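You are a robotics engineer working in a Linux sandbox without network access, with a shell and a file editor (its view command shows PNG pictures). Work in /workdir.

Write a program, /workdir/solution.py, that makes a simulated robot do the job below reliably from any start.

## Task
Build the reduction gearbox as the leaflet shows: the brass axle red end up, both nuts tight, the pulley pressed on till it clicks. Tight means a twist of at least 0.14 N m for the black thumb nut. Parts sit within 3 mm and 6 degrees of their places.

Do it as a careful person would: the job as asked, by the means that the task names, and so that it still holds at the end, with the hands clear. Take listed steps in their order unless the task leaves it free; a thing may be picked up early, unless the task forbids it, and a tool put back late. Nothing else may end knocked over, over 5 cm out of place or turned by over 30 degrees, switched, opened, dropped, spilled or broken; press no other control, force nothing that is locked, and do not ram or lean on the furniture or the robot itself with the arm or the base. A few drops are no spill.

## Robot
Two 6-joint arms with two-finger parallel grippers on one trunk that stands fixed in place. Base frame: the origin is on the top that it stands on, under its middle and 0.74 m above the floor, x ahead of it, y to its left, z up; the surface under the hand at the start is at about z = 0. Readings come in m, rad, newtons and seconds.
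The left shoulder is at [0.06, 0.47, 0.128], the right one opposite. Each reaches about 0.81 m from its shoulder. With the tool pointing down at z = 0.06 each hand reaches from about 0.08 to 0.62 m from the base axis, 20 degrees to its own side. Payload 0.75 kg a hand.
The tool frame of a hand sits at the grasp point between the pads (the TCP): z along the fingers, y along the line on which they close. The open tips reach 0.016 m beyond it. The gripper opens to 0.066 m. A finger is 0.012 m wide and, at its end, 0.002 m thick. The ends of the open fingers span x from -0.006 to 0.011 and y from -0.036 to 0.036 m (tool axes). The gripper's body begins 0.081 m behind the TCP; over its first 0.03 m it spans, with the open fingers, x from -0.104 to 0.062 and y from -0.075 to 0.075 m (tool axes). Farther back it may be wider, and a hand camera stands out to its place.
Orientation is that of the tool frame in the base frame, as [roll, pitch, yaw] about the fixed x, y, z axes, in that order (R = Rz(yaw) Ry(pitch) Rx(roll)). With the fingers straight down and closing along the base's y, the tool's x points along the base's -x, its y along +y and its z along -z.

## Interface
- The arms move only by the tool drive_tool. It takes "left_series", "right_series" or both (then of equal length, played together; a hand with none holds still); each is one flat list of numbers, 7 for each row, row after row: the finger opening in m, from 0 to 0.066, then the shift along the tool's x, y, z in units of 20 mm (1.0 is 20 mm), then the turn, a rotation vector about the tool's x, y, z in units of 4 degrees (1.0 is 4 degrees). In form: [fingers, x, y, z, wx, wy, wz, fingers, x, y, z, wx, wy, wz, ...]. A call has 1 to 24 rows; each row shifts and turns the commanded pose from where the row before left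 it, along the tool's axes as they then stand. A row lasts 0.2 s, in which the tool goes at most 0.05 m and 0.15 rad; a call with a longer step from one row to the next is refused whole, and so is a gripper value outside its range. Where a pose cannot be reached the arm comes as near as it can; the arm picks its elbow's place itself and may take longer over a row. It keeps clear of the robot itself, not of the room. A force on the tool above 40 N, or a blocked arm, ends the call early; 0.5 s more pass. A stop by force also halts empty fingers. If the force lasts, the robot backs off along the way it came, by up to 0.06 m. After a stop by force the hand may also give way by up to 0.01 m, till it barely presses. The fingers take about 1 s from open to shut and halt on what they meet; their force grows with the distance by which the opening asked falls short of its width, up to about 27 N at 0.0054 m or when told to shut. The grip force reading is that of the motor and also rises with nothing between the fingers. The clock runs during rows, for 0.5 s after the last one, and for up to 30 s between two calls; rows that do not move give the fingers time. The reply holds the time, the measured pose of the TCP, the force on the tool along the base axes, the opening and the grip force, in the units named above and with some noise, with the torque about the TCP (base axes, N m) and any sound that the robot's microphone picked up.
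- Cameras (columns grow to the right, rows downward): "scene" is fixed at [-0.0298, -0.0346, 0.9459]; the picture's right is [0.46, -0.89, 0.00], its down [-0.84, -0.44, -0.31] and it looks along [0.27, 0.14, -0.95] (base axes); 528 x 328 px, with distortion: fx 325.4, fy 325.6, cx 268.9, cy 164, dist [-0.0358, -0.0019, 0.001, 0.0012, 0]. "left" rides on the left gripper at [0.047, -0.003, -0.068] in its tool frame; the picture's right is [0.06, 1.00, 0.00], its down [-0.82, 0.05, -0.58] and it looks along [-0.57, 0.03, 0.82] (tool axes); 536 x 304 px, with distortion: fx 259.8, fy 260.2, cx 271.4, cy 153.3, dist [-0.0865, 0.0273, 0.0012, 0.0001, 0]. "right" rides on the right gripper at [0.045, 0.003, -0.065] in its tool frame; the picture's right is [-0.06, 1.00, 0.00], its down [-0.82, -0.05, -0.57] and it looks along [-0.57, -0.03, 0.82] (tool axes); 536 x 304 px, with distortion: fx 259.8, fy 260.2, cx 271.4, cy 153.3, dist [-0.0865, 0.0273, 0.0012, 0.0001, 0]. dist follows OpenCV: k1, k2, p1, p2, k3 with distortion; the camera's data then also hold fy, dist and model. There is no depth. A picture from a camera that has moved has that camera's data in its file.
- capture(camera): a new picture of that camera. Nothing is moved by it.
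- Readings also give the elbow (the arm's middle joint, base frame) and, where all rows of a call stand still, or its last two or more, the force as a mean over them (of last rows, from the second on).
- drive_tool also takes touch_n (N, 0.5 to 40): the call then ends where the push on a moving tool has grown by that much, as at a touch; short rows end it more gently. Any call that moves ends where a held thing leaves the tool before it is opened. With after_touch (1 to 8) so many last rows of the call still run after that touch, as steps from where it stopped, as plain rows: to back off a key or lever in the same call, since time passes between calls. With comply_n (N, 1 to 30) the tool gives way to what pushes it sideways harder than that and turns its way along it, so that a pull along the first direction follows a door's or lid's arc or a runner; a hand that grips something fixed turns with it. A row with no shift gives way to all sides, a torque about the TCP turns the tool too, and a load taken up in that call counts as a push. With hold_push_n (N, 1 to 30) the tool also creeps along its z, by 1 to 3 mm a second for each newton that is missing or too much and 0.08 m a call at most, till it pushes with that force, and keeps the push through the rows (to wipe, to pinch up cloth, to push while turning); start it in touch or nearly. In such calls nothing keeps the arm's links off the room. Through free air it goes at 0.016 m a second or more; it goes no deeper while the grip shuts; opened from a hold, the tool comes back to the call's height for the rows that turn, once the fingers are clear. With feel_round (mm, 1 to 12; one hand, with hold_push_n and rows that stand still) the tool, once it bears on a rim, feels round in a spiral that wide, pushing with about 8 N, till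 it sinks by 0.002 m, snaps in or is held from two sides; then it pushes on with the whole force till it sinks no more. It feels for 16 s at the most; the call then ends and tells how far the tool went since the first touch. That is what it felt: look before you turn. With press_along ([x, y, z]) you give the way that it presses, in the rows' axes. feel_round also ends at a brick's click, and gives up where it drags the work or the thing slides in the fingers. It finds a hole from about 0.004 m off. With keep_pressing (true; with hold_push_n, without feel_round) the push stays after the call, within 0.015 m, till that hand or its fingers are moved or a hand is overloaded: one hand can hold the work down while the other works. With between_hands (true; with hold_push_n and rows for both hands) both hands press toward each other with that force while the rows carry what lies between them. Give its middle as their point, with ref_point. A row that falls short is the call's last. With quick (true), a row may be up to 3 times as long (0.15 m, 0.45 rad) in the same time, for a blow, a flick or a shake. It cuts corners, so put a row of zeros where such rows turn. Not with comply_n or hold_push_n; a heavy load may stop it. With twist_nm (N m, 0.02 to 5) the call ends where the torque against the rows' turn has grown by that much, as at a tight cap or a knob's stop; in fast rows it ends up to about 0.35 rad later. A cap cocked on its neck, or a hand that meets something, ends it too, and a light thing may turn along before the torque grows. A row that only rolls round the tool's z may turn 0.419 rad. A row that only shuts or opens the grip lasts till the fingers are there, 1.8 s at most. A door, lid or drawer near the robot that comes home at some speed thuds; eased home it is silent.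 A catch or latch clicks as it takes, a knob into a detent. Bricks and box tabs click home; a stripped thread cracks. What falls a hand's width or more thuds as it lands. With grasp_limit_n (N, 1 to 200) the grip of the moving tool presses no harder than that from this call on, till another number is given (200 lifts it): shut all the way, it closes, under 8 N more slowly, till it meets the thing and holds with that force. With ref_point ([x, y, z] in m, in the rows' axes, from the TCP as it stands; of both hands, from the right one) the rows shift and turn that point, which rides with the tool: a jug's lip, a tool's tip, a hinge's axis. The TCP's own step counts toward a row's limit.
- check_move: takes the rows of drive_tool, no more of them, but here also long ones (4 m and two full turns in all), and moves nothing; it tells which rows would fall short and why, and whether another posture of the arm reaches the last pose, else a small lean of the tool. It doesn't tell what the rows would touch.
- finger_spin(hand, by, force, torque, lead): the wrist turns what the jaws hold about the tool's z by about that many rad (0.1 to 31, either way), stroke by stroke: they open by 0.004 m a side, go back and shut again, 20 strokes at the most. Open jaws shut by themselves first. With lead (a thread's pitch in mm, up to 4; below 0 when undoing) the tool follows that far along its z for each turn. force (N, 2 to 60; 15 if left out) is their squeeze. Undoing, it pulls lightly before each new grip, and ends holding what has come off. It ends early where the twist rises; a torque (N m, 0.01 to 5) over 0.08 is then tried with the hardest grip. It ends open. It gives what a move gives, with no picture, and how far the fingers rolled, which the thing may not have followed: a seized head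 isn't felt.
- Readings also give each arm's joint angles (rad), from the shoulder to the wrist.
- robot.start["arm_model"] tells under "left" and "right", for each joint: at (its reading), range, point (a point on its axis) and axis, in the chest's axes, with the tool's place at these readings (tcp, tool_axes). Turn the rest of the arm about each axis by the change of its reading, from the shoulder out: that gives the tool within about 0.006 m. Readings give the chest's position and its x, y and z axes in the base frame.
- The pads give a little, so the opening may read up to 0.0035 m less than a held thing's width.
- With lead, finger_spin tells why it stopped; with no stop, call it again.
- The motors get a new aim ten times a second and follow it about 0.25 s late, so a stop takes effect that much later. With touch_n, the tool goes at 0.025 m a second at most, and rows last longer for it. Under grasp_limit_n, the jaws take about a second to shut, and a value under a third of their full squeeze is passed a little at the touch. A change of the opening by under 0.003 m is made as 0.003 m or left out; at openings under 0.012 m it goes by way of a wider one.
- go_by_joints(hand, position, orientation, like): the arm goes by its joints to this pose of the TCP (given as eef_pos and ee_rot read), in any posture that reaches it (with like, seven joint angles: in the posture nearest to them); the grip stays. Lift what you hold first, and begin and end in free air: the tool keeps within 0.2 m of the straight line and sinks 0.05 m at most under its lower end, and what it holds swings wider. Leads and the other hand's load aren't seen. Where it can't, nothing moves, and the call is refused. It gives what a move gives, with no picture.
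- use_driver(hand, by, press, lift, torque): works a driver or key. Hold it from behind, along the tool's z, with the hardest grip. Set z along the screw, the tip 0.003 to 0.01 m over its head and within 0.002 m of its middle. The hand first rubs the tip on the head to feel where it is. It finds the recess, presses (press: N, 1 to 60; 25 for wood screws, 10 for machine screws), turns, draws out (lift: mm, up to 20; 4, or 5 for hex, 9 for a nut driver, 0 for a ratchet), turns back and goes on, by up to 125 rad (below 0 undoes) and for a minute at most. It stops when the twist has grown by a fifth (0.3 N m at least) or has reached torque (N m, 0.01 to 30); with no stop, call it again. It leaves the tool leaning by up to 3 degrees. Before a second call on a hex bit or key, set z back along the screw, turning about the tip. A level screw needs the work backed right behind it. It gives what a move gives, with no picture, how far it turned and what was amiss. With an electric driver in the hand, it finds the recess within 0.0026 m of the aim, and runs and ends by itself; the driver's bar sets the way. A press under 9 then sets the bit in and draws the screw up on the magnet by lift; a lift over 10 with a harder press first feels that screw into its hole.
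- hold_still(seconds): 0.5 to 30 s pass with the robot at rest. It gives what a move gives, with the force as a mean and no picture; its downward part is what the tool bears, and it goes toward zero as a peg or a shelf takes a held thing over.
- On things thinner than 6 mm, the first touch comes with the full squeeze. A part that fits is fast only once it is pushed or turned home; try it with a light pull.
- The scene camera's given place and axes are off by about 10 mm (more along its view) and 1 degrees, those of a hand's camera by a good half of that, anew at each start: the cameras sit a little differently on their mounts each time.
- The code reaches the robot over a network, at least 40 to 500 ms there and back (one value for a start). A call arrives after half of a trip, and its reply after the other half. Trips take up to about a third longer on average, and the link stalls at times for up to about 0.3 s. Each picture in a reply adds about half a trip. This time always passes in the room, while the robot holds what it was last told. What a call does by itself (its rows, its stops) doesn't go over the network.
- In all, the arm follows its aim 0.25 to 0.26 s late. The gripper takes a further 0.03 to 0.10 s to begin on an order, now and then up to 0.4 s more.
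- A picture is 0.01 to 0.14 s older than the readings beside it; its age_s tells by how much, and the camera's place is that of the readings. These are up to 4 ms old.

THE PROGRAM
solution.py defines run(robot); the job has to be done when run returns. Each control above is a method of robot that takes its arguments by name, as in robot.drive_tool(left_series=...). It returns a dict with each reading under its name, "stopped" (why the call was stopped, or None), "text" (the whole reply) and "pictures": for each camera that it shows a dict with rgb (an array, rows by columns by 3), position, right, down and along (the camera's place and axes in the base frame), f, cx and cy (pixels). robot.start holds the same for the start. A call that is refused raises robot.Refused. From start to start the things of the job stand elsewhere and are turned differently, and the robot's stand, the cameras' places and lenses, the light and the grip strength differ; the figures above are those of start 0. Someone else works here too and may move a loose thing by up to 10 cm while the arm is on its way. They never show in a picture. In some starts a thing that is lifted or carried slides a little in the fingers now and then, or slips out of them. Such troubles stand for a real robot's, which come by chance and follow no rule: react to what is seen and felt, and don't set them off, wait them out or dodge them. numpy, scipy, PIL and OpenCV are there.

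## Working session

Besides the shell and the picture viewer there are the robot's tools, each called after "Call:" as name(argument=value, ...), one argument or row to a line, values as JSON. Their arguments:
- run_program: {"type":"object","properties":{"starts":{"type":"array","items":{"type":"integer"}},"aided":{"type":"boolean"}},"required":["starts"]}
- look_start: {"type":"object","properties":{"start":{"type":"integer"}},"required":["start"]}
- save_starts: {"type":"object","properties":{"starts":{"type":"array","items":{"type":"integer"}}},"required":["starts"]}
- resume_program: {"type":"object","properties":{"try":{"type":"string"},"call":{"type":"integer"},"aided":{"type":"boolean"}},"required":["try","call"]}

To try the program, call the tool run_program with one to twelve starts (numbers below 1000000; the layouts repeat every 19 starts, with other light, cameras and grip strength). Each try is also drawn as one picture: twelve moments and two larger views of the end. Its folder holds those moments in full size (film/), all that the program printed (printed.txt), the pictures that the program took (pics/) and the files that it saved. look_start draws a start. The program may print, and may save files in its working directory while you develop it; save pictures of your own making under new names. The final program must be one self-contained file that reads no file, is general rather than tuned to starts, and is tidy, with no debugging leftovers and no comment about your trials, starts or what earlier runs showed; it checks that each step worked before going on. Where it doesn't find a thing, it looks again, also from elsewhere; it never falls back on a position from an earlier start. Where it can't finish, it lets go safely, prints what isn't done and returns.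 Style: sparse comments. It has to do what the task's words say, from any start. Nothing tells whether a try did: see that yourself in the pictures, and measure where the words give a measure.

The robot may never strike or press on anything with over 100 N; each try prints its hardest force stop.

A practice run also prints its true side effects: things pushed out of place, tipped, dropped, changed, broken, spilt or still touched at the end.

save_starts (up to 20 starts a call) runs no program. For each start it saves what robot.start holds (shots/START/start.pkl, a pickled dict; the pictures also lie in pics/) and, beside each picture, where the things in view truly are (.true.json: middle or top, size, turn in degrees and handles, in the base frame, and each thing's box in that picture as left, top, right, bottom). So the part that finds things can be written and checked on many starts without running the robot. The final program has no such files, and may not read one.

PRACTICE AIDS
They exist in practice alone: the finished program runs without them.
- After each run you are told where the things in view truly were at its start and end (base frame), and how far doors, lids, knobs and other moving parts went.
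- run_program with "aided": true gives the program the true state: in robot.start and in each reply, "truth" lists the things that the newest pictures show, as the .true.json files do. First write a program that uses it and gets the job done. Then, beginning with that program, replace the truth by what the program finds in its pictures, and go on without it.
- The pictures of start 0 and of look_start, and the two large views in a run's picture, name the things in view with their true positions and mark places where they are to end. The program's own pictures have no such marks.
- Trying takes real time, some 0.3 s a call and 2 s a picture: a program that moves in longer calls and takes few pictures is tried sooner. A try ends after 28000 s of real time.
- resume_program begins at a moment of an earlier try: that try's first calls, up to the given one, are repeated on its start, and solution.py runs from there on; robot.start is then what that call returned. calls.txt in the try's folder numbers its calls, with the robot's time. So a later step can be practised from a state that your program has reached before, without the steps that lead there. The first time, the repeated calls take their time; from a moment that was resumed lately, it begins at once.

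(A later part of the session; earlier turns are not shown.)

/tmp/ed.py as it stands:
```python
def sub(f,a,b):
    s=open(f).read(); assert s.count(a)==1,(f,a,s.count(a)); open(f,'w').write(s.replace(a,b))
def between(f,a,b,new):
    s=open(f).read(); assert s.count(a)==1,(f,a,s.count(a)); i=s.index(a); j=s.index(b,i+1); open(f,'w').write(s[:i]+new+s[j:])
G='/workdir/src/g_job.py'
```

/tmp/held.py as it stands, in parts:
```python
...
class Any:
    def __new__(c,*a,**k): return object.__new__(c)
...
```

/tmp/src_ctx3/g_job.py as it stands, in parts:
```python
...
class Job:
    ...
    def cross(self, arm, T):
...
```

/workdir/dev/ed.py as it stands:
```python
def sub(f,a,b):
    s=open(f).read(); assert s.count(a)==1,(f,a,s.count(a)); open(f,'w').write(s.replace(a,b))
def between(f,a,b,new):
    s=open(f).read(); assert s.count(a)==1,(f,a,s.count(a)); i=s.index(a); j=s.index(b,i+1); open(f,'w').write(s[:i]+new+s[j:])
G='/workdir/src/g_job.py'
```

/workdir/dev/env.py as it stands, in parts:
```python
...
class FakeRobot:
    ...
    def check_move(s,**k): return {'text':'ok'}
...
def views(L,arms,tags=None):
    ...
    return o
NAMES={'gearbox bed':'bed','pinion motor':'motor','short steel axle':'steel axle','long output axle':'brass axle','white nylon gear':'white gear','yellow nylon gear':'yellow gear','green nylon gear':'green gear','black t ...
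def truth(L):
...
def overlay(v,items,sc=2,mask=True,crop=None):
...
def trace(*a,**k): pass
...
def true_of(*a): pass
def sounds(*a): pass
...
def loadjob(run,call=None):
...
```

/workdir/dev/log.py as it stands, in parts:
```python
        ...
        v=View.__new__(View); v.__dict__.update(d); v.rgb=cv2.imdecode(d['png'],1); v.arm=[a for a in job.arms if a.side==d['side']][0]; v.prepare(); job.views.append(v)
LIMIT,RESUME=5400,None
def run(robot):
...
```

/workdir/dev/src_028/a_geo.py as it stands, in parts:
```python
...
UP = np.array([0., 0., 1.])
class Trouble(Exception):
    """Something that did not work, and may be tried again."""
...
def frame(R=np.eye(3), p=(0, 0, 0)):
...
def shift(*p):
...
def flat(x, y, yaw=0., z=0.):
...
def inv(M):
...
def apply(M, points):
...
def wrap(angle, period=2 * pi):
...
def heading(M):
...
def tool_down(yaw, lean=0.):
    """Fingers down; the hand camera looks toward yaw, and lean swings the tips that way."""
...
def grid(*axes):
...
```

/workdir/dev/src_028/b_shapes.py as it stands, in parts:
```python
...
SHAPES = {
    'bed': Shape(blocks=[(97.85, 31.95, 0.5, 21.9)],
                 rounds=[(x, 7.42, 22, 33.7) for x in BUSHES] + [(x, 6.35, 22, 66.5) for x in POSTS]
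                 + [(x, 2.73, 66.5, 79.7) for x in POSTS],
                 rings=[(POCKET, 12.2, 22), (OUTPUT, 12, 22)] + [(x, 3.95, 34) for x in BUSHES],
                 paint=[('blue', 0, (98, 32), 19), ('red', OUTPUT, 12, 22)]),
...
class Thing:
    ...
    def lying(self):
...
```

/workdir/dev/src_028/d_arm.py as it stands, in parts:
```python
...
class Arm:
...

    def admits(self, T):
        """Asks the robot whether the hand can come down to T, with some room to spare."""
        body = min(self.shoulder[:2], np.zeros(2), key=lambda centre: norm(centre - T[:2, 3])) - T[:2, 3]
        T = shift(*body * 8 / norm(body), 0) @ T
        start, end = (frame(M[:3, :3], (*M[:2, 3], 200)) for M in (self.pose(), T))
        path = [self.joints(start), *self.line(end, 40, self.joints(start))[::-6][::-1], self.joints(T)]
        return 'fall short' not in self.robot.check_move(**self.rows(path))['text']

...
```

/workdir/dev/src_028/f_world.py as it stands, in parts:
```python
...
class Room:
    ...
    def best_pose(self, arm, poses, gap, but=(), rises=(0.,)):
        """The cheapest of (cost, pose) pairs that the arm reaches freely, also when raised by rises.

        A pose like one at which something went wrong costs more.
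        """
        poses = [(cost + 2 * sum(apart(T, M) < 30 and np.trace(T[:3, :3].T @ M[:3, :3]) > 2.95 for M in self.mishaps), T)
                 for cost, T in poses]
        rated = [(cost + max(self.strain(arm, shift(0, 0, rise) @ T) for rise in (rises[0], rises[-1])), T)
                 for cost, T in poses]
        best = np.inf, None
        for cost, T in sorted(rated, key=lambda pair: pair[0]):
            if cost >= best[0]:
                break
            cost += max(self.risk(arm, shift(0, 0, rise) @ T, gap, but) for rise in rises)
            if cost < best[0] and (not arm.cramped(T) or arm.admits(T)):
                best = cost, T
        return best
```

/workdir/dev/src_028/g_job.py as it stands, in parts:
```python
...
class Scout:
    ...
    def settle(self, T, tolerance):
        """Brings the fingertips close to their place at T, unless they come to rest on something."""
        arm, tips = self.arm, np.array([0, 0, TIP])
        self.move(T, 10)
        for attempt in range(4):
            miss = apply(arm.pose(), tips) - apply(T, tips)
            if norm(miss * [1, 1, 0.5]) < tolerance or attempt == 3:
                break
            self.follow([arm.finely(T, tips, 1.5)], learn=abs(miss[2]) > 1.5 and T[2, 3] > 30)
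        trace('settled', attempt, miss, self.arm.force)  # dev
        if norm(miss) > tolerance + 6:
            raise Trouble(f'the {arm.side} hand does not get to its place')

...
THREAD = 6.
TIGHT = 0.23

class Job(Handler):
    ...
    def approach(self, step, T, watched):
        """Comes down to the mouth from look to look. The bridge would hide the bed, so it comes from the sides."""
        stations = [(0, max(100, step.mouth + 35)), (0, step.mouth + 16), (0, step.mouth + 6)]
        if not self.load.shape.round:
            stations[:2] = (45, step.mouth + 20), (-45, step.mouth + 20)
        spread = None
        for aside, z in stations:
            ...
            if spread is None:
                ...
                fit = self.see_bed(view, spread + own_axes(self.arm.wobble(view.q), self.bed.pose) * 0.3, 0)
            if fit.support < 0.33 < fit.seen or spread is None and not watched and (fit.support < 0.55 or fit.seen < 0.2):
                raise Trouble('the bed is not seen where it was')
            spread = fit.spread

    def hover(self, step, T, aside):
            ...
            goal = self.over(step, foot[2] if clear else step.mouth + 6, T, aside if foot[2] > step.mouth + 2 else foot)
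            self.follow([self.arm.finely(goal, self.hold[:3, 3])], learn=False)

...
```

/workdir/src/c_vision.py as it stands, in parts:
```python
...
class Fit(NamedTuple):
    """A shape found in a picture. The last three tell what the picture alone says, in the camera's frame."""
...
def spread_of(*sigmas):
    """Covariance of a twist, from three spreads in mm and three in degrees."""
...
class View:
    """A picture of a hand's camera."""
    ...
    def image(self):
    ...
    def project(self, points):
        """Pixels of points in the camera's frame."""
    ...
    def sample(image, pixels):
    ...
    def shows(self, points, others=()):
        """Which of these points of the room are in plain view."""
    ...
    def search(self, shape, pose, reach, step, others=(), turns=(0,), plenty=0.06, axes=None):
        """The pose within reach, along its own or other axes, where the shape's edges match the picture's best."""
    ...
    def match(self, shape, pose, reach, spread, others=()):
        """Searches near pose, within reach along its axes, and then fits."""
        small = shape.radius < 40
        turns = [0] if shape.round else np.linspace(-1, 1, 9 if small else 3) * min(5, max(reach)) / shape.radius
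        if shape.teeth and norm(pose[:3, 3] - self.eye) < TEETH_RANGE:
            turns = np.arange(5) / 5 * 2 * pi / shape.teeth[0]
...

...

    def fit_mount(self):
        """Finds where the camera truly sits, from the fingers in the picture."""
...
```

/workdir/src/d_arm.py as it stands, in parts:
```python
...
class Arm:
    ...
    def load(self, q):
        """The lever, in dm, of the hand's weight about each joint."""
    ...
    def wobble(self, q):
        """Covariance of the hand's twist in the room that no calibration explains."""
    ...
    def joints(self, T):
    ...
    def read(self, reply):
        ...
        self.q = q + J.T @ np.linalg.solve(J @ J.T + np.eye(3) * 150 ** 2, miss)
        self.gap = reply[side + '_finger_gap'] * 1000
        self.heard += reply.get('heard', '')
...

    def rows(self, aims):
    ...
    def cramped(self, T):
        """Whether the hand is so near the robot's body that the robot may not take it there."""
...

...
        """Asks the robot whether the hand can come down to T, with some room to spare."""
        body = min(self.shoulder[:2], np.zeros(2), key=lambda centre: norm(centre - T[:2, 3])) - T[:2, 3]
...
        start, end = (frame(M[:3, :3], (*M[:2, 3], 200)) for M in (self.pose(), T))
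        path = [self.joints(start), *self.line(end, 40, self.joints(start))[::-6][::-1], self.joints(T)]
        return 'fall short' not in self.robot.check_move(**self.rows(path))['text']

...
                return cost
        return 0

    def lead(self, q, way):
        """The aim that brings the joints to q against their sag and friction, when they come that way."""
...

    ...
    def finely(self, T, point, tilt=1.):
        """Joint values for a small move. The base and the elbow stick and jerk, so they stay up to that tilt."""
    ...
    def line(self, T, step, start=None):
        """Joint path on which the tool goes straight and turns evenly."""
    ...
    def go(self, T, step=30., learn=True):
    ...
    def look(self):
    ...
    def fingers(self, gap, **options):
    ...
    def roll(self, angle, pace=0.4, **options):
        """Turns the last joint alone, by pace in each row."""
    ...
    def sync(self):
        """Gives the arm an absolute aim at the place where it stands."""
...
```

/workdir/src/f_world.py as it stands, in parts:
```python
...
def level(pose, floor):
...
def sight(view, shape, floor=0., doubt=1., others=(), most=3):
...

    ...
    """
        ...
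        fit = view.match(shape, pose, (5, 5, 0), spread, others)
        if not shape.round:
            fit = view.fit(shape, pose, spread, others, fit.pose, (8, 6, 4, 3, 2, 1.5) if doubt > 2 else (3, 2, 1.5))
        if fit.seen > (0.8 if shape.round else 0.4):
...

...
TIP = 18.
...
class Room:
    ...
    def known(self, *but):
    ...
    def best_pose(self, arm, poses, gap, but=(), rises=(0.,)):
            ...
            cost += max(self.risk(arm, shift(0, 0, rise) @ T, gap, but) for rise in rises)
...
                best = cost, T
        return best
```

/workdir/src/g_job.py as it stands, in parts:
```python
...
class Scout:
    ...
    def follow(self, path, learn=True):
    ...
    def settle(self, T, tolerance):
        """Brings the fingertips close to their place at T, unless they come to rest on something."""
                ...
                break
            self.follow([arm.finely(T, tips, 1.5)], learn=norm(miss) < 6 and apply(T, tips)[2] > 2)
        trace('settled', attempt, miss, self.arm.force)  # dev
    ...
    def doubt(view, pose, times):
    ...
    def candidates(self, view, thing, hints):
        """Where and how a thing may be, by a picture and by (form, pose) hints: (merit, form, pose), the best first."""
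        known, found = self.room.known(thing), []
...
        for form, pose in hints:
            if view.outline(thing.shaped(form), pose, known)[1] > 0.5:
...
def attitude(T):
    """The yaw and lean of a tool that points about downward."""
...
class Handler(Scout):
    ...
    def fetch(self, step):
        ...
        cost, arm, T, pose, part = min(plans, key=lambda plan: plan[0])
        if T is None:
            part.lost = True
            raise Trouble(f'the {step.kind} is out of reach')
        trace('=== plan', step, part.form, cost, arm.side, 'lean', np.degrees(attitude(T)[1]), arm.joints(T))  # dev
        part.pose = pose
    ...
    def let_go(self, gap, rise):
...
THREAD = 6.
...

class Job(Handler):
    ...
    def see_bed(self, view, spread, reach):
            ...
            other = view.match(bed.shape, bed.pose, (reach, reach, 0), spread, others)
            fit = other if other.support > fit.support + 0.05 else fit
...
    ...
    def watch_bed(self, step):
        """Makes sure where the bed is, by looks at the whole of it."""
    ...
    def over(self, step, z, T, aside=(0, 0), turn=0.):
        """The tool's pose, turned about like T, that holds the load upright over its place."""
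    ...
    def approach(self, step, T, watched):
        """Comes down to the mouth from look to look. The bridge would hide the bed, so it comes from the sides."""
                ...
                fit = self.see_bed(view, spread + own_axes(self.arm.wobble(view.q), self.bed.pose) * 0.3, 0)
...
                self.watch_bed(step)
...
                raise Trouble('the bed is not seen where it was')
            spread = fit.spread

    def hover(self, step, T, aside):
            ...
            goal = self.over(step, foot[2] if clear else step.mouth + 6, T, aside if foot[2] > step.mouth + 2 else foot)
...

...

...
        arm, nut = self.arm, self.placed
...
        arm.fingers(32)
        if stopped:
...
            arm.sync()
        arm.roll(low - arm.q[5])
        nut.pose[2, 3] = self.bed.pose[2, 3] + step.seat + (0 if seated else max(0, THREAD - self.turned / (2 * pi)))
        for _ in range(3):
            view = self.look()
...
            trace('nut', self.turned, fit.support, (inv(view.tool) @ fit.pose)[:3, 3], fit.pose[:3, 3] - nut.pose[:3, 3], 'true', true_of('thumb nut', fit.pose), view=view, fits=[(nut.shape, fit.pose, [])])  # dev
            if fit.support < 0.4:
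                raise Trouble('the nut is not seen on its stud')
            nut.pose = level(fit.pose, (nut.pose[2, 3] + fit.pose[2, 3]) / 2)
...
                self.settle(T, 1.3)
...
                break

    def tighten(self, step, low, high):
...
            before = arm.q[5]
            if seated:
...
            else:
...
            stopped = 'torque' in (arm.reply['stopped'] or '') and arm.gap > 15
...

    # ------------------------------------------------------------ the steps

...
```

```bash
cd /workdir && cp -r src dev/src_028 && cat > /tmp/p1.py <<'E'
exec(open('/workdir/dev/ed.py').read())
D='/workdir/src/d_arm.py'; F='/workdir/src/f_world.py'; C='/workdir/src/c_vision.py'
between(D,"    def admits(self, T):","    def lead(",'''    def admits(self, T, spare):
        """Asks the robot whether the hand can come down to T, with some room to spare."""
        body = min(self.shoulder[:2], np.zeros(2), key=lambda centre: norm(centre - T[:2, 3])) - T[:2, 3]
        T = shift(*body * spare / norm(body), 0) @ T
        start, end = (frame(M[:3, :3], (*M[:2, 3], 200)) for M in (self.pose(), T))
        path = [self.joints(start), *self.line(end, 40, self.joints(start))[::-6][::-1], self.joints(T)]
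        return 'fall short' not in self.robot.check_move(**self.rows(path))['text']

    def squeeze(self, T):
        """The cost of a pose's nearness to the robot's body."""
        for spare, cost in ((0, np.inf), (4, 4), (8, 1.5)):
            if self.cramped(T) and not self.admits(T, spare):
                return cost
        return 0

''')
sub(F,'''            if cost < best[0] and (not arm.cramped(T) or arm.admits(T)):
                best = cost, T
''','''            if cost < best[0] and (cost := cost + arm.squeeze(T)) < best[0]:
                best = cost, T
''')
sub(C,'''    def fit_mount(self):''','''    def hunt(self, shape, pose, reach, others=()):
        """A rough search for a long thing that has been pushed and turned."""
        return self.search(shape, pose, (reach, reach, 0), 3., others, np.radians(np.arange(-15, 16, 2.5)))

    def fit_mount(self):''')
sub(G,'''        known, found = self.room.known(thing), []
        for form, pose in hints:''','''        known, found = self.room.known(thing), []
        if thing is self.bed:
            hints = [*hints, ('bed', view.hunt(thing.shape, level(thing.pose, 0), 100, known))]
        for form, pose in hints:''')
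sub(G,'''            fit = other if other.support > fit.support + 0.05 else fit
        trace('bed\'''','''            fit = other if other.support > fit.support + 0.05 else fit
        if reach and fit.support < 0.55 and fit.seen > 0.3:
            other = view.match(bed.shape, view.hunt(bed.shape, bed.pose, 30, others), (3, 3, 0), spread, others)
            fit = other if other.support > max(0.55, fit.support + 0.1) and other.seen > 0.3 else fit
        trace('bed\'''')
# out of reach: look again
sub(G,'''        if T is None:
            raise Trouble(f'the {step.kind} is out of reach')
        trace('=== plan\'''','''        if T is None:
            part.lost = True
            raise Trouble(f'the {step.kind} is out of reach')
        trace('=== plan\'''')
# approach
sub(G,'''            if fit.support < 0.33 < fit.seen or spread is None and not watched and (fit.support < 0.55 or fit.seen < 0.2):
                raise Trouble('the bed is not seen where it was')
''','''            if spread is None and not watched and (fit.support < 0.55 or fit.seen < 0.2):
                self.watch_bed(step)
                return self.approach(step, T, True)
            if fit.support < 0.33 < fit.seen:
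                raise Trouble('the bed is not seen where it was')
''')
sub(G,'''self.follow([self.arm.finely(goal, self.hold[:3, 3])], learn=False)''','''self.follow([self.arm.finely(goal, self.hold[:3, 3])], learn=clear)''')
sub(G,'''learn=abs(miss[2]) > 1.5 and T[2, 3] > 30)''','''learn=norm(miss) < 6 and apply(T, tips)[2] > 2)''')
between(G,"    def tighten(self, step, low, high):","    # ------------------------------------------------------------ the steps",'''    def straddle_nut(self, step, low, seated):
        """Turns the open fingers back and centres them on the nut; for the last twist, their pads' middle."""
        arm, nut = self.arm, self.placed
        stopped = arm.reply['stopped']
        arm.fingers(32)
        if stopped:
            arm.go(shift(0, 0, 12) @ arm.pose(), 5, learn=False)
            arm.sync()
        arm.roll(low - arm.q[5])
        nut.pose[2, 3] = self.bed.pose[2, 3] + step.seat + (0 if seated else max(0, THREAD - self.turned / (2 * pi)))
        for _ in range(3):
            view = self.look()
            fit = view.match(nut.shape, nut.pose, (4, 4, 0), spread_of(2, 2, 1, 0.5, 0.5, 5))
            trace('nut', self.turned, fit.support, (inv(view.tool) @ fit.pose)[:3, 3], fit.pose[:3, 3] - nut.pose[:3, 3], 'true', true_of('thumb nut', fit.pose), view=view, fits=[(nut.shape, fit.pose, [])])  # dev
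            if fit.support < 0.4:
                raise Trouble('the nut is not seen on its stud')
            nut.pose = level(fit.pose, (nut.pose[2, 3] + fit.pose[2, 3]) / 2)
            T = frame(tool_down(attitude(arm.pose())[0]), nut.pose[:3, 3] + (3.2 + TIP) * UP) @ shift(-2 * seated, 0, 0)
            miss = norm(T[:3, 3] - arm.pose()[:3, 3])
            if miss > 1.3:
                self.settle(T, 1.3)
            if miss < 5:
                break

    def tighten(self, step, low, high):
        """Runs the nut down with a light grip, seats it slowly with a hard one, and twists it tight twice over."""
        arm, seated, met, firm, torque = self.arm, False, False, 0, TIGHT
        for _ in range(int(45 / (high - low)) + 10):
            self.straddle_nut(step, low, seated)
            free = 0 if met else min(high - low, (THREAD - 0.7) * 2 * pi - self.turned)
            arm.fingers(0, grasp_limit_n=9 if free > 0.5 else 200)
            before = arm.q[5]
            if seated:
                arm.roll(0.35, 0.025, twist_nm=torque)
            elif free > 0.5:
                arm.roll(free, twist_nm=0.08)
            else:
                arm.roll(high - low, 0.07, twist_nm=0.1)
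            self.turned += max(0, arm.q[5] - before)
            stopped = 'torque' in (arm.reply['stopped'] or '') and arm.gap > 15
            firm += seated and stopped
            torque -= 0.015 * (seated and not stopped and torque > 0.19)
            seated, met = stopped, met or stopped
            trace('stroke', arm.q[5] - before, seated, firm, arm.gap, arm.force, arm.reply[arm.side + '_moment'], sounds(arm))  # dev
            if firm == 2:
                self.felt_home = True
                self.let_go(31, 40)
                return arm.sync()
        raise Trouble('the nut did not get tight')

''')
sub(G,"TIGHT = 0.23","TIGHT = 0.215")
E
python /tmp/p1.py && cat > dev/t_hunt.py <<'E'
exec(open('/workdir/dev/env.py').read())
import time
job=loadjob('028_start0',870) if glob.glob('/workdir/runs/028_start0/ck_0870*') else None
print(sorted(os.path.basename(f) for f in glob.glob('/workdir/runs/028_start0/ck_08*')))
L=load('028_start0/'); V=views(L,{a.side:a for a in job.arms}); bed=job.bed
print(bed.pose[:3,3],np.degrees(heading(bed.pose)))
for i in range(873,904):
    if i not in V: continue
    v=V[i]; s=f'{i}'
    for off,reach in (((0,0,0),30),((18,-15,0.12),30),((70,50,-0.1),100),((-60,-70,0.15),100)):
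        t=time.time(); p=v.hunt(bed.shape,level(bed.pose,0)@flat(*off),reach); f=v.match(bed.shape,p,(3,3,0),job.doubt(v,p,2))
        s+=f' | {f.support:.2f} {f.seen:.2f} {f.pose[:2,3].round()} {np.degrees(heading(f.pose)):.0f} {time.time()-t:.1f}s'
    print(s)
E
python dev/t_hunt.py
```

```text
['ck_0866_step.pkl', 'ck_0870_recovered.pkl']
[195.82 -81.96   1.96] 179.46992597723147
873 | 0.68 0.74 [196. -82.] -173 0.3s | 0.68 0.74 [196. -82.] -173 0.3s | 0.68 0.74 [196. -82.] -173 1.9s | 0.68 0.74 [196. -82.] -173 0.8s
875 | 0.65 0.99 [195. -82.] -173 0.3s | 0.64 0.99 [195. -82.] -173 0.2s | 0.64 0.99 [195. -82.] -173 1.2s | 0.64 0.99 [195. -82.] -173 1.3s
877 | 0.60 0.81 [196. -83.] -173 0.2s | 0.59 0.81 [196. -83.] -173 0.3s | 0.59 0.81 [196. -83.] -173 1.3s | 0.59 0.81 [196. -83.] -173 1.8s
879 | 0.67 0.83 [195. -82.] -173 0.2s | 0.67 0.83 [195. -82.] -173 0.2s | 0.67 0.83 [195. -82.] -173 1.0s | 0.67 0.83 [195. -82.] -173 1.7s
881 | 0.71 1.00 [195. -82.] -173 0.3s | 0.71 1.00 [195. -82.] -173 0.3s | 0.71 1.00 [195. -82.] -173 1.7s | 0.71 1.00 [195. -82.] -173 1.9s
883 | 0.67 0.42 [194. -82.] -173 0.2s | 0.66 0.41 [194. -82.] -173 0.1s | 0.30 0.43 [192. -59.] 172 0.3s | 0.22 0.80 [257. -62.] -157 1.2s
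885 | 0.72 0.79 [195. -82.] -173 0.3s | 0.72 0.79 [195. -82.] -173 0.3s | 0.72 0.79 [195. -82.] -173 1.8s | 0.72 0.79 [195. -82.] -173 1.9s
887 | 0.76 0.38 [196. -82.] -173 0.2s | 0.75 0.39 [196. -82.] -173 0.2s | 0.00 0.00 [ 125. -131.] 174 0.1s | 0.75 0.38 [195. -82.] -173 2.1s
889 | 0.00 0.00 [196. -82.] 179 0.1s | 0.00 0.00 [178. -67.] -174 0.1s | 0.00 0.00 [ 125. -131.] 174 0.1s | 0.00 0.00 [256. -13.] -172 0.1s
891 | 0.00 0.00 [196. -82.] 179 0.1s | 0.00 0.00 [178. -67.] -174 0.1s | 0.00 0.00 [234. -53.] 159 0.3s | 0.00 0.00 [256. -13.] -172 0.1s
893 | 0.79 0.26 [196. -81.] -173 0.2s | 0.78 0.26 [196. -81.] -173 0.1s | 0.18 0.78 [ 182. -139.] -172 2.2s | 0.45 0.22 [188. -58.] -155 0.1s
895 | 0.64 0.51 [196. -82.] -173 0.2s | 0.64 0.51 [196. -82.] -173 0.2s | 0.63 0.51 [196. -82.] -173 1.9s | 0.63 0.51 [196. -82.] -173 1.1s
897 | 0.69 0.65 [194. -82.] -173 0.2s | 0.69 0.65 [194. -82.] -173 0.2s | 0.69 0.65 [194. -82.] -173 1.9s | 0.69 0.65 [194. -82.] -173 1.6s
899 | 0.66 0.85 [195. -82.] -173 0.3s | 0.66 0.85 [195. -82.] -173 0.2s | 0.66 0.85 [195. -82.] -173 1.7s | 0.66 0.85 [195. -82.] -173 1.5s
901 | 0.57 0.87 [195. -81.] -173 0.3s | 0.56 0.87 [195. -82.] -173 0.3s | 0.56 0.88 [195. -81.] -173 0.5s | 0.56 0.87 [195. -81.] -173 2.2s
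903 | 0.70 0.83 [194. -82.] -173 0.2s | 0.70 0.83 [194. -82.] -173 0.2s | 0.70 0.83 [194. -82.] -173 0.9s | 0.70 0.83 [195. -82.] -173 1.9s
```

```bash
cd /workdir && awk '/=== plan/{f=1} f' runs/028_start0/printed.txt | cut -c1-210 | awk -F'[][]' '$2>=128 && $2<=215' | grep -vE "bear|hover" | head -60; python - <<'E'
import cv2,numpy as np,glob,os
fs=[f for f in sorted(glob.glob('/workdir/runs/028_start0/v*.jpg')) if 160<=int(os.path.basename(f)[1:5])<=176]
print(fs)
ims=[cv2.resize(cv2.imread(f),(804,456)) for f in fs[-4:]]
cv2.imwrite('/tmp/a.png',np.vstack([np.hstack(ims[:2]),np.hstack(ims[2:])]))
E
```

```text
[132] === plan Step(kind='steel axle', x=-25.0, seat=22, low=22, mouth=34) steel axle 0.76 left lean 16.00 [-0.8 -0.3  2.6 -0.1  0.6  0.4]
[136] sees steel axle 0.71 0.74 [ 0.2 -1.4 -0.1 -0.2 -0.1  0.1] in tool [ 14.5  -2.5 127.1] true [230, 285] foot 4 tilt 0
[138] settled 0 [ 1.9 -0.2 -2. ] [ 1.2 -0.6 -0.7]
[139] sees steel axle 0.70 0.74 [ 0.1  0.4  0.  -0.3 -0.2  0.2] in tool [23.6 -2.6 77.4] true [230, 285] foot 4 tilt 0
[140] settled 0 [-0.5 -0.6 -0.7] [-0.4 -0.9  1. ]
[141] sees steel axle 0.86 0.74 [-0.3 -0.3  0.1 -0.3 -0.2  0.2] in tool [14.9 -0.6 47.9] true [230, 285] foot 4 tilt 0
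[142] settled 0 [0.8 0.5 0.1] [ 1.1  0.1 -0.8]
[143] sees steel axle 0.82 0.77 [-0.4 -0.   0.2 -0.2 -0.1  0.2] in tool [13.7 -1.9 43.8] true [230, 285] foot 4 tilt 0
[144] shut 4.70 26.90 [-0.6 -0.6 -0.1]
[146] held 4.70 0.79 0.80 moved [-0.8 -0.2 -0. ] up [-14.5   0.2] est [231.4 284.9  38.9] true [231, 286] foot 39 tilt 0
[146] === deliver 0.13 22 [-1.3  0.7  1.2  0.1  1.1  0. ]
[148] TROUBLE the part slipped out of the fingers ['heard: thud', 'stopped in row 6 (left hand): the held thing left the tool; the commanded pose is now the measured one']
[154] search steel axle [(np.float64(0.62), 'lying steel axle', array([225.,  83.,   0.]), 1.51), (np.float64(0.61), 'lying steel axle', array([270., -99.,  22.]), 0.05)] true [224, 85] foot -1 tilt 90
[157] search steel axle [(np.float64(0.53), 'lying steel axle', array([225.,  83.,   0.]), 1.51), (np.float64(0.49), 'lying steel axle', array([225.,  83.,   0.]), 1.51)] true [224, 85] foot -1 tilt 90
[161] search steel axle [(np.float64(0.54), 'lying steel axle', array([225.,  81.,   0.]), 1.51), (np.float64(0.48), 'lying steel axle', array([225.,  82.,   0.]), 1.51)] true [224, 85] foot -1 tilt 90
[165] search steel axle [(np.float64(0.68), 'lying steel axle', array([ 149., -103.,   22.]), 0.07), (np.float64(0.48), 'lying steel axle', array([227.,  80.,   0.]), 1.5)] true [224, 85] foot -1 tilt 90
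[165] === plan Step(kind='steel axle', x=-25.0, seat=22, low=22, mouth=34) lying steel axle 7.65 left lean 12.00 [-1.1  0.3  1.9 -0.1  0.7  0.7]
[169] sees lying steel axle 0.57 0.91 [ 3.4  1.  -0.2  0.  -0.1 -0.5] in tool [ -2.5  -2.2 133.9] true [224, 85] foot -1 tilt 90
[171] settled 0 [-0.3  1.3  0.7] [ 0.3 -0.8 -0.1]
[172] sees lying steel axle 0.37 0.76 [-4.4  1.9  0.2  0.   0.1 -8.4] in tool [-6.4 -3.4 38.3] true [224, 85] foot -1 tilt 90
[173] settled 0 [-0.4  1.3 -1.4] [ 0.9  0.6 -1. ]
[174] sees lying steel axle 0.33 0.73 [-0.2  0.8 -0.2  0.  -0.  -2.4] in tool [-5.2 -2.  24.4] true [224, 85] foot -1 tilt 90
[174] TROUBLE the steel axle is not where it was 
[180] search steel axle [(np.float64(0.67), 'lying steel axle', array([408.,  69.,   0.]), 1.61), (np.float64(0.57), 'lying steel axle', array([225.,  83.,   0.]), 1.51)] true [224, 85] foot -1 tilt 90
[183] search steel axle [(np.float64(0.76), 'lying steel axle', array([411.,  69.,   0.]), 1.57)] true None
[187] search steel axle [] true None
[191] search steel axle [(np.float64(0.65), 'lying steel axle', array([231.,  85.,   0.]), 1.49)] true [224, 85] foot -1 tilt 90
[195] search steel axle [(np.float64(0.6), 'lying steel axle', array([225.,  83.,   0.]), 1.51), (np.float64(0.54), 'lying steel axle', array([225.,  83.,   0.]), 1.51)] true [224, 85] foot -1 tilt 90
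[199] search steel axle [(np.float64(0.52), 'lying steel axle', array([225.,  82.,   0.]), 1.51), (np.float64(0.47), 'lying steel axle', array([225.,  82.,   0.]), 1.51)] true [224, 85] foot -1 tilt 90
[203] search steel axle [(np.float64(0.7), 'lying steel axle', array([ 160., -109.,   22.]), 0.06), (np.float64(0.51), 'lying steel axle', array([ 227., -102.,   22.]), 0.07)] true [224, 85] foot -1 tilt 90
[203] === plan Step(kind='steel axle', x=-25.0, seat=22, low=22, mouth=34) lying steel axle 2.65 left lean 35.00 [-1.   0.2  2.2 -1.   0.4  1.7]
[206] sees lying steel axle 0.58 0.70 [ 0.2  4.4 -0.1  0.1 -0.  -9.2] in tool [ -4.1  -5.8 158.9] true [224, 85] foot -1 tilt 90
[208] settled 0 [-0.  -0.6 -0.2] [ 0.   0.6 -0.3]
[209] sees lying steel axle 0.38 0.83 [-6.1 -4.6  0.4 -0.   0.1  4.1] in tool [ 4.   2.6 40.3] true [224, 85] foot -1 tilt 90
[210] settled 0 [ 1.3 -0.6  0.3] [ 0.6 -0.5  0. ]
[211] sees lying steel axle 0.60 1.00 [-1.2 -2.4 -0.3 -0.  -0.1  4.1] in tool [ 2.  -0.7 29.1] true [224, 85] foot -1 tilt 90
[215] settled 3 [ 0.1 -1.3  1.6] [-0.2 -2.3  1.3]
['/workdir/runs/028_start0/v0161.jpg', '/workdir/runs/028_start0/v0165.jpg', '/workdir/runs/028_start0/v0169.jpg', '/workdir/runs/028_start0/v0172.jpg', '/workdir/runs/028_start0/v0174.jpg']
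```

View /tmp/a.png

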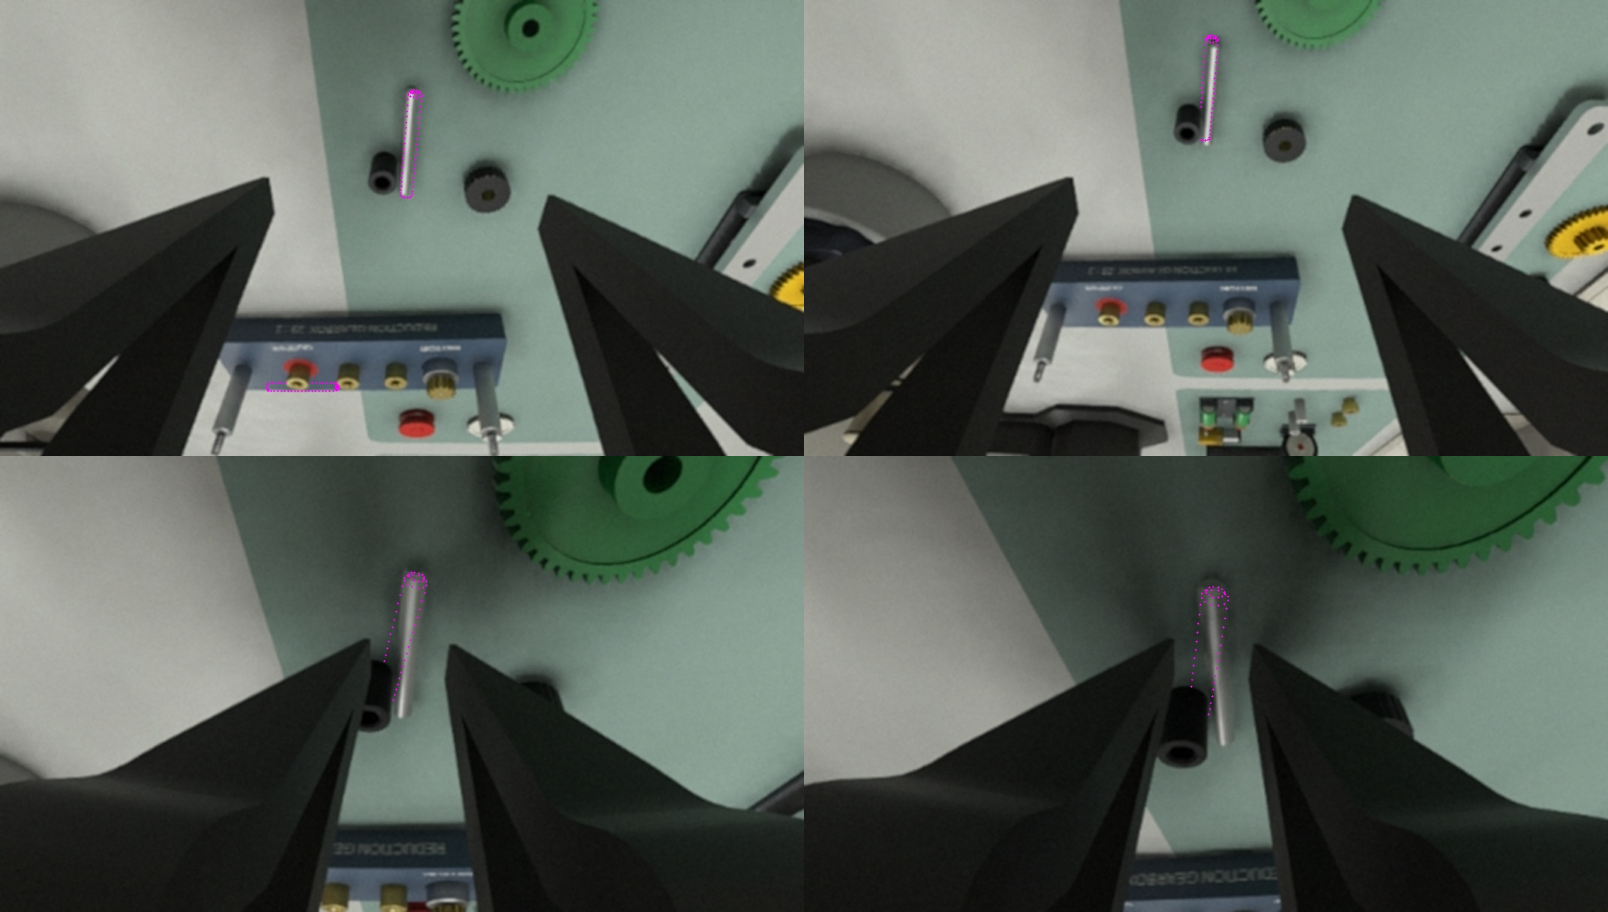

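```bash
cd /workdir && cat > dev/t_ly.py <<'E'
exec(open('/workdir/dev/env.py').read())
import pickle
S=[]
for d in sorted(glob.glob('/workdir/runs/02[0-8]_start*')):
    run=os.path.basename(d)
    if not glob.glob(d+'/ck_*'): continue
    try: job=loadjob(run); L=load(run+'/')
    except Exception as e: print(run,repr(e)[:80]); continue
    arms={a.side:a for a in job.arms}; n=0; last=None
    for i,(name,k,r,dt) in enumerate(L):
        if 'left_finger_gap' in r and name!='capture': last=r
        if name!='capture' or not r.get('pictures'): continue
        for t in r.get('truth') or []:
            kind=NAMES.get(t['name'])
            if kind in('steel axle','brass axle') and 80<t['tilt']<100 and t['centre'][2]<0.03:
                a=arms[k['camera']]; a.gap=(r if a.side+'_finger_gap' in r else last)[a.side+'_finger_gap']*1000
                p=r['pictures'][a.side]; v=View(p,a); c=np.array(t['centre'])*1000
                if norm(c-v.eye)<260 and v.shows(c[None])[0]: S.append((run,i,kind,t,v)); n+=1
    print(run,n)
print(S[0][3])
pickle.dump([(r,i,k,t,dict(v.__dict__,arm=None,mount=v.arm.mount,wob=v.arm.wobble(v.q))) for r,i,k,t,v in S],open('/workdir/dev/lying.pkl','wb'))
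ims=[]
for run in dict.fromkeys(s[0] for s in S):
    R=sorted([s for s in S if s[0]==run],key=lambda s:norm(np.array(s[3]['centre'])*1000-s[4].eye))
    for s in [R[int(f*(len(R)-1))] for f in (0,.15,.4,.7)]:
        v=s[4]; c=np.array(s[3]['centre'])*1000; u=v.project(apply(inv(v.camera),c)); w=int(45*260/norm(c-v.eye))
        im=cv2.resize(cv2.getRectSubPix(v.rgb,(2*w,2*w),tuple(map(float,u))),(200,200),interpolation=cv2.INTER_CUBIC)
        cv2.putText(im,f'{run[:3]}_{run[9:]} {s[1]}',(2,12),0,0.4,(255,0,255)); ims.append(im)
ims+=[ims[0]*0]*(-len(ims)%8)
cv2.imwrite('/tmp/a.png',np.vstack([np.hstack(ims[i:i+8]) for i in range(0,len(ims),8)])[:,:,::-1])
E
python dev/t_ly.py 2>&1 | tr '\n' ';' | cut -c1-1500
```

```text
022_start6 TypeError("Step.__new__() missing 1 required positional argument: 'mouth'");023_start6 EOFError('Ran out of input');024_start6 TypeError("Step.__new__() missing 1 required positional argument: 'mouth'");025_start0 2;025_start1 0;025_start12 0;025_start13 0;025_start2 16;025_start3 0;025_start5 0;025_start7 0;025_start8 0;025_start9 0;026_start0 0;026_start2 0;026_start4 4;026_start9 0;028_start0 15;028_start2 0;028_start4 0;028_start9 0;{'name': 'short steel axle', 'centre': [0.159, -0.006, 0.003], 'size': [0.006, 0.006, 0.054], 'yaw': 140.0, 'tilt': 90, 'foot_top_z': [-0.001, 0.007]};
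```

View /tmp/a.png

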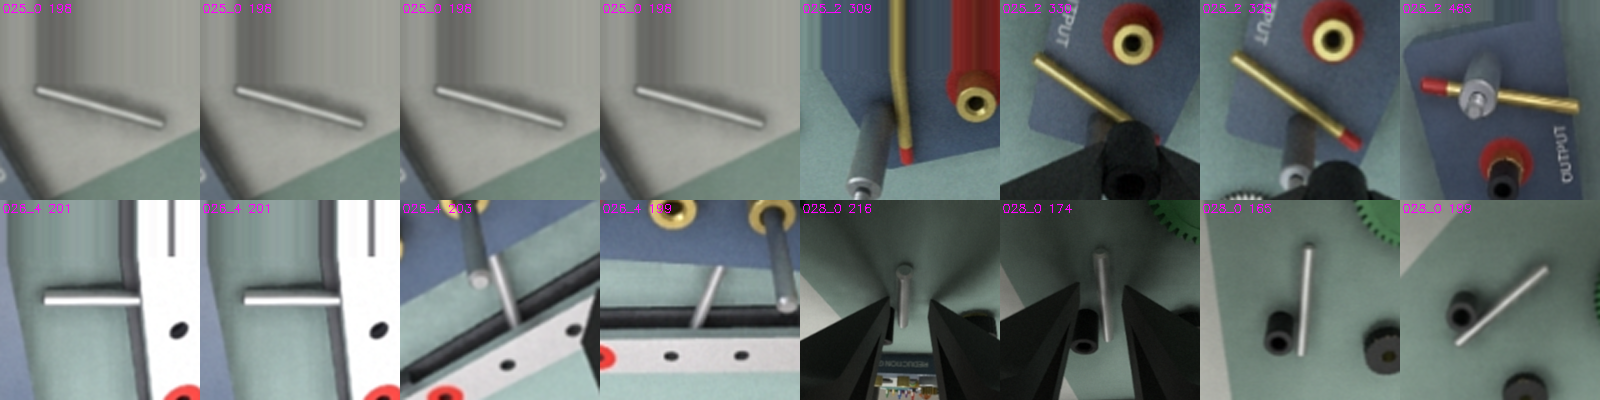

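```bash
cd /workdir && cat > /tmp/p2.py <<'E'
exec(open('/workdir/dev/ed.py').read())
C='/workdir/src/c_vision.py'; B='/workdir/src/b_shapes.py'
sub(C,'''        """Searches near pose, within reach along its axes, and then fits."""
''','''        """Searches near pose, within reach along its axes, and then fits."""
        if isinstance(shape, Tipped) and shape.height < 7:
            return self.gleam(shape, pose, reach, spread, others)
''')
sub(C,'''    def hunt(self,''','''    def gleam(self, shape, pose, reach, spread, others):
        """Finds a lying axle by its bright middle, as its dark flanks fade into its shadow."""
        bright = np.log(self.image.max(2) + 0.05)
        along = np.arange(-shape.radius - 4.5, shape.radius + 5, 1.5)
        beyond = abs(along) > shape.radius
        offsets = grid(np.arange(-6, 6.1), np.arange(-reach[1], reach[1] + 0.1, 0.5), [0])
        best = 0., 0., pose
        for turned in (pose @ flat(0, 0, turn) for turn in np.radians(np.arange(-10, 10.1))):
            line = apply(turned, grid(along, [0], [3.2]))
            across = np.cross(turned[:3, 0], line - self.eye)
            across /= norm(across, axis=1, keepdims=True)
            shown = self.shows(line, others) & self.shows(line + 3 * across, others) & self.shows(line - 3 * across, others)
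            points = line + (offsets @ turned[:3, :3].T)[:, None]
            left, middle, right = (self.sample(bright, self.project(apply(inv(self.camera), points + side * across)))
                                   for side in (-2.8, 0, 2.8))
            rise = (middle - np.maximum(left, right)).clip(0) * shown
            rise = rise / (rise + 0.08)
            scores = (rise[:, ~beyond].sum(1) - rise[:, beyond].sum(1)) / (shown[~beyond].sum() + 2)
            scores -= 0.002 * abs(offsets[:, 0])
            if scores.max() > best[0]:
                best = scores.max(), shown[~beyond].mean(), turned @ shift(*offsets[scores.argmax()])
        return Fit(best[2], spread, *best[:2], None, None, None)

    def hunt(self,''')
E
python /tmp/p2.py && cat > dev/t_gleam.py <<'E'
exec(open('/workdir/dev/env.py').read())
import pickle,time
S=pickle.load(open('/workdir/dev/lying.pkl','rb')); ims=[]
class A: pass
for run,i,kind,t,d in S:
    v=View.__new__(View); v.__dict__.update(d); sh=SHAPES['lying '+kind]; c=np.array(t['centre'])*1000; floor=0 if c[2]<12 else 22
    t0=time.time(); fits=[v.match(sh,flat(c[0],c[1],radians(y),floor),(5,5,0),np.eye(6)) for y in range(0,180,18)]; dt=(time.time()-t0)/10
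    fits.sort(key=lambda f:-f.support); f=fits[0]; wrong=max([g.support for g in fits if abs(wrap(heading(g.pose)-heading(f.pose),pi))>0.4])
    print(run[:3],run[9:],i,kind[:5],f'd{norm(c-v.eye):.0f} sup {f.support:.2f} seen {f.seen:.2f} wrong {wrong:.2f}',(inv(f.pose)@np.r_[c,1])[:2].round(1),f'{np.degrees(wrap(heading(f.pose),pi)):.0f} {dt:.2f}s')
    w=int(45*260/norm(c-v.eye)*2); im=overlay(v,[(sh,f.pose,[])],2,False,(c,w)); im=cv2.resize(im,(160,160),interpolation=cv2.INTER_AREA); ims.append(im)
ims+=[ims[0]*0]*(-len(ims)%10)
cv2.imwrite('/tmp/a.png',np.vstack([np.hstack(ims[i:i+10]) for i in range(0,len(ims),10)])[:,:,::-1])
E
python dev/t_gleam.py
```

```text
025 0 198 steel d241 sup 0.72 seen 0.64 wrong 0.11 [0. 2.] 49 0.05s
025 0 200 steel d246 sup 0.76 seen 0.56 wrong 0.11 [0. 2.] 50 0.05s
025 2 309 brass d161 sup 0.77 seen 0.68 wrong 0.17 [2.  0.5] -13 0.05s
025 2 326 brass d246 sup 0.82 seen 0.98 wrong 0.15 [-1.  -1.5] -12 0.05s
025 2 328 brass d213 sup 0.83 seen 1.00 wrong 0.15 [ 1.  -1.5] -12 0.05s
025 2 330 brass d182 sup 0.64 seen 0.95 wrong 0.17 [-0.  1.] -9 0.05s
025 2 332 brass d175 sup 0.63 seen 0.93 wrong 0.18 [-2.  -1.5] -11 0.05s
025 2 354 brass d201 sup 0.83 seen 1.00 wrong 0.16 [ 1. -2.] -12 0.05s
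025 2 369 brass d245 sup 0.82 seen 0.95 wrong 0.15 [-1.  -1.5] -12 0.05s
025 2 371 brass d211 sup 0.83 seen 0.68 wrong 0.17 [-1.  2.] -10 0.05s
025 2 406 brass d188 sup 0.82 seen 0.93 wrong 0.28 [ 1.  -1.5] -12 0.05s
025 2 423 brass d239 sup 0.81 seen 1.00 wrong 0.17 [-1. -2.] -12 0.05s
025 2 435 brass d245 sup 0.69 seen 1.00 wrong 0.17 [ 0. -2.] -11 0.05s
025 2 450 brass d243 sup 0.66 seen 1.00 wrong 0.19 [ 0.  -1.5] -12 0.05s
025 2 465 brass d243 sup 0.66 seen 1.00 wrong 0.19 [-1. -2.] -12 0.05s
025 2 480 brass d241 sup 0.66 seen 1.00 wrong 0.19 [ 0.  -2.5] -11 0.05s
025 2 495 brass d240 sup 0.68 seen 1.00 wrong 0.18 [ 0.  -1.5] -12 0.05s
025 2 510 brass d243 sup 0.67 seen 1.00 wrong 0.19 [ 0.  -1.5] -11 0.05s
026 4 199 steel d247 sup 0.60 seen 1.00 wrong 0.11 [1. 3.] -16 0.05s
026 4 201 steel d204 sup 0.59 seen 1.00 wrong 0.11 [-1.  -1.5] -21 0.05s
026 4 203 steel d240 sup 0.66 seen 1.00 wrong 0.16 [0.  2.5] -19 0.05s
026 4 212 steel d253 sup 0.63 seen 1.00 wrong 0.11 [1. 2.] -18 0.05s
028 0 157 steel d186 sup 0.72 seen 1.00 wrong 0.17 [1. 3.] 88 0.05s
028 0 161 steel d186 sup 0.82 seen 1.00 wrong 0.18 [2.  2.5] 87 0.05s
028 0 165 steel d182 sup 0.81 seen 1.00 wrong 0.12 [3.  2.5] 86 0.05s
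028 0 169 steel d200 sup 0.81 seen 1.00 wrong 0.14 [3. 2.] 87 0.05s
028 0 172 steel d111 sup 0.76 seen 1.00 wrong 0.18 [5. 2.] 85 0.05s
028 0 174 steel d98 sup 0.76 seen 1.00 wrong 0.26 [3. 2.] 86 0.05s
028 0 180 steel d259 sup 0.78 seen 1.00 wrong 0.11 [1.  2.5] 87 0.05s
028 0 191 steel d259 sup 0.78 seen 0.50 wrong 0.21 [3. 1.] 84 0.05s
028 0 195 steel d195 sup 0.77 seen 1.00 wrong 0.14 [1.  2.5] 87 0.05s
028 0 199 steel d195 sup 0.82 seen 1.00 wrong 0.18 [2.  2.5] 86 0.05s
028 0 203 steel d197 sup 0.81 seen 1.00 wrong 0.10 [3. 2.] 86 0.05s
028 0 206 steel d224 sup 0.73 seen 1.00 wrong 0.10 [6. 0.] 87 0.05s
028 0 209 steel d104 sup 0.71 seen 1.00 wrong 0.15 [6. 1.] 87 0.05s
028 0 211 steel d93 sup 0.62 seen 1.00 wrong 0.23 [5. 1.] 87 0.05s
028 0 216 steel d90 sup 0.62 seen 1.00 wrong 0.31 [6. 1.] 86 0.05s
```

View /tmp/a.png

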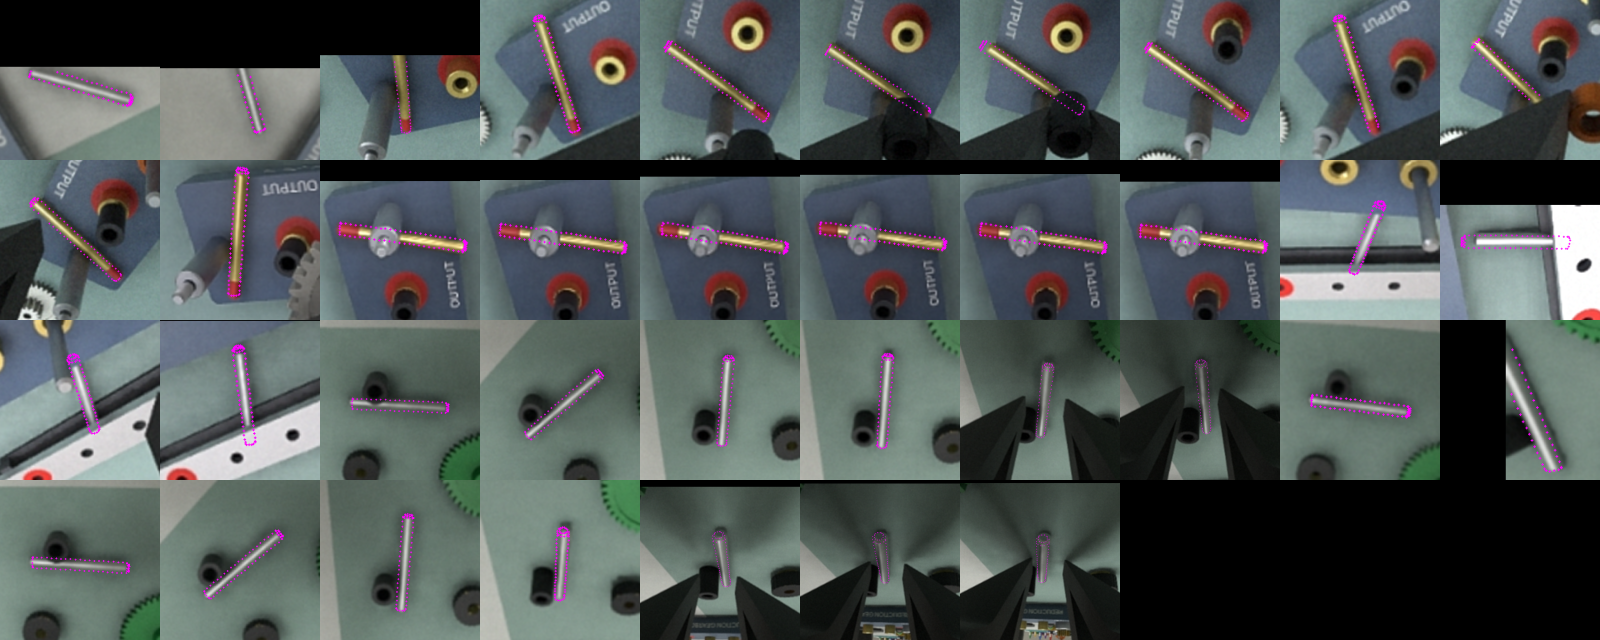

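```bash
cd /workdir && python - <<'E'
exec(open('/workdir/dev/ed.py').read())
sub('/workdir/src/f_world.py',"        if not shape.round:\n            fit = view.fit(","        if shape.radius > 40:\n            fit = view.fit(")
sub('/workdir/dev/log.py',"LIMIT,RESUME=5400,None","LIMIT,RESUME=9000,None")
E
./build.sh; cat dev/tb.sh; nproc
```

```text
2097 solution.py
#!/bin/bash
# first troubles of each start of a run
for d in /workdir/runs/$1_start*; do echo "== $(basename $d)"; grep -E "TROUBLE|GAVE UP|ALL DONE|Error|heard: [^s]" $d/printed.txt | cut -c1-${3:-150} | head -${2:-4}; done
2
```

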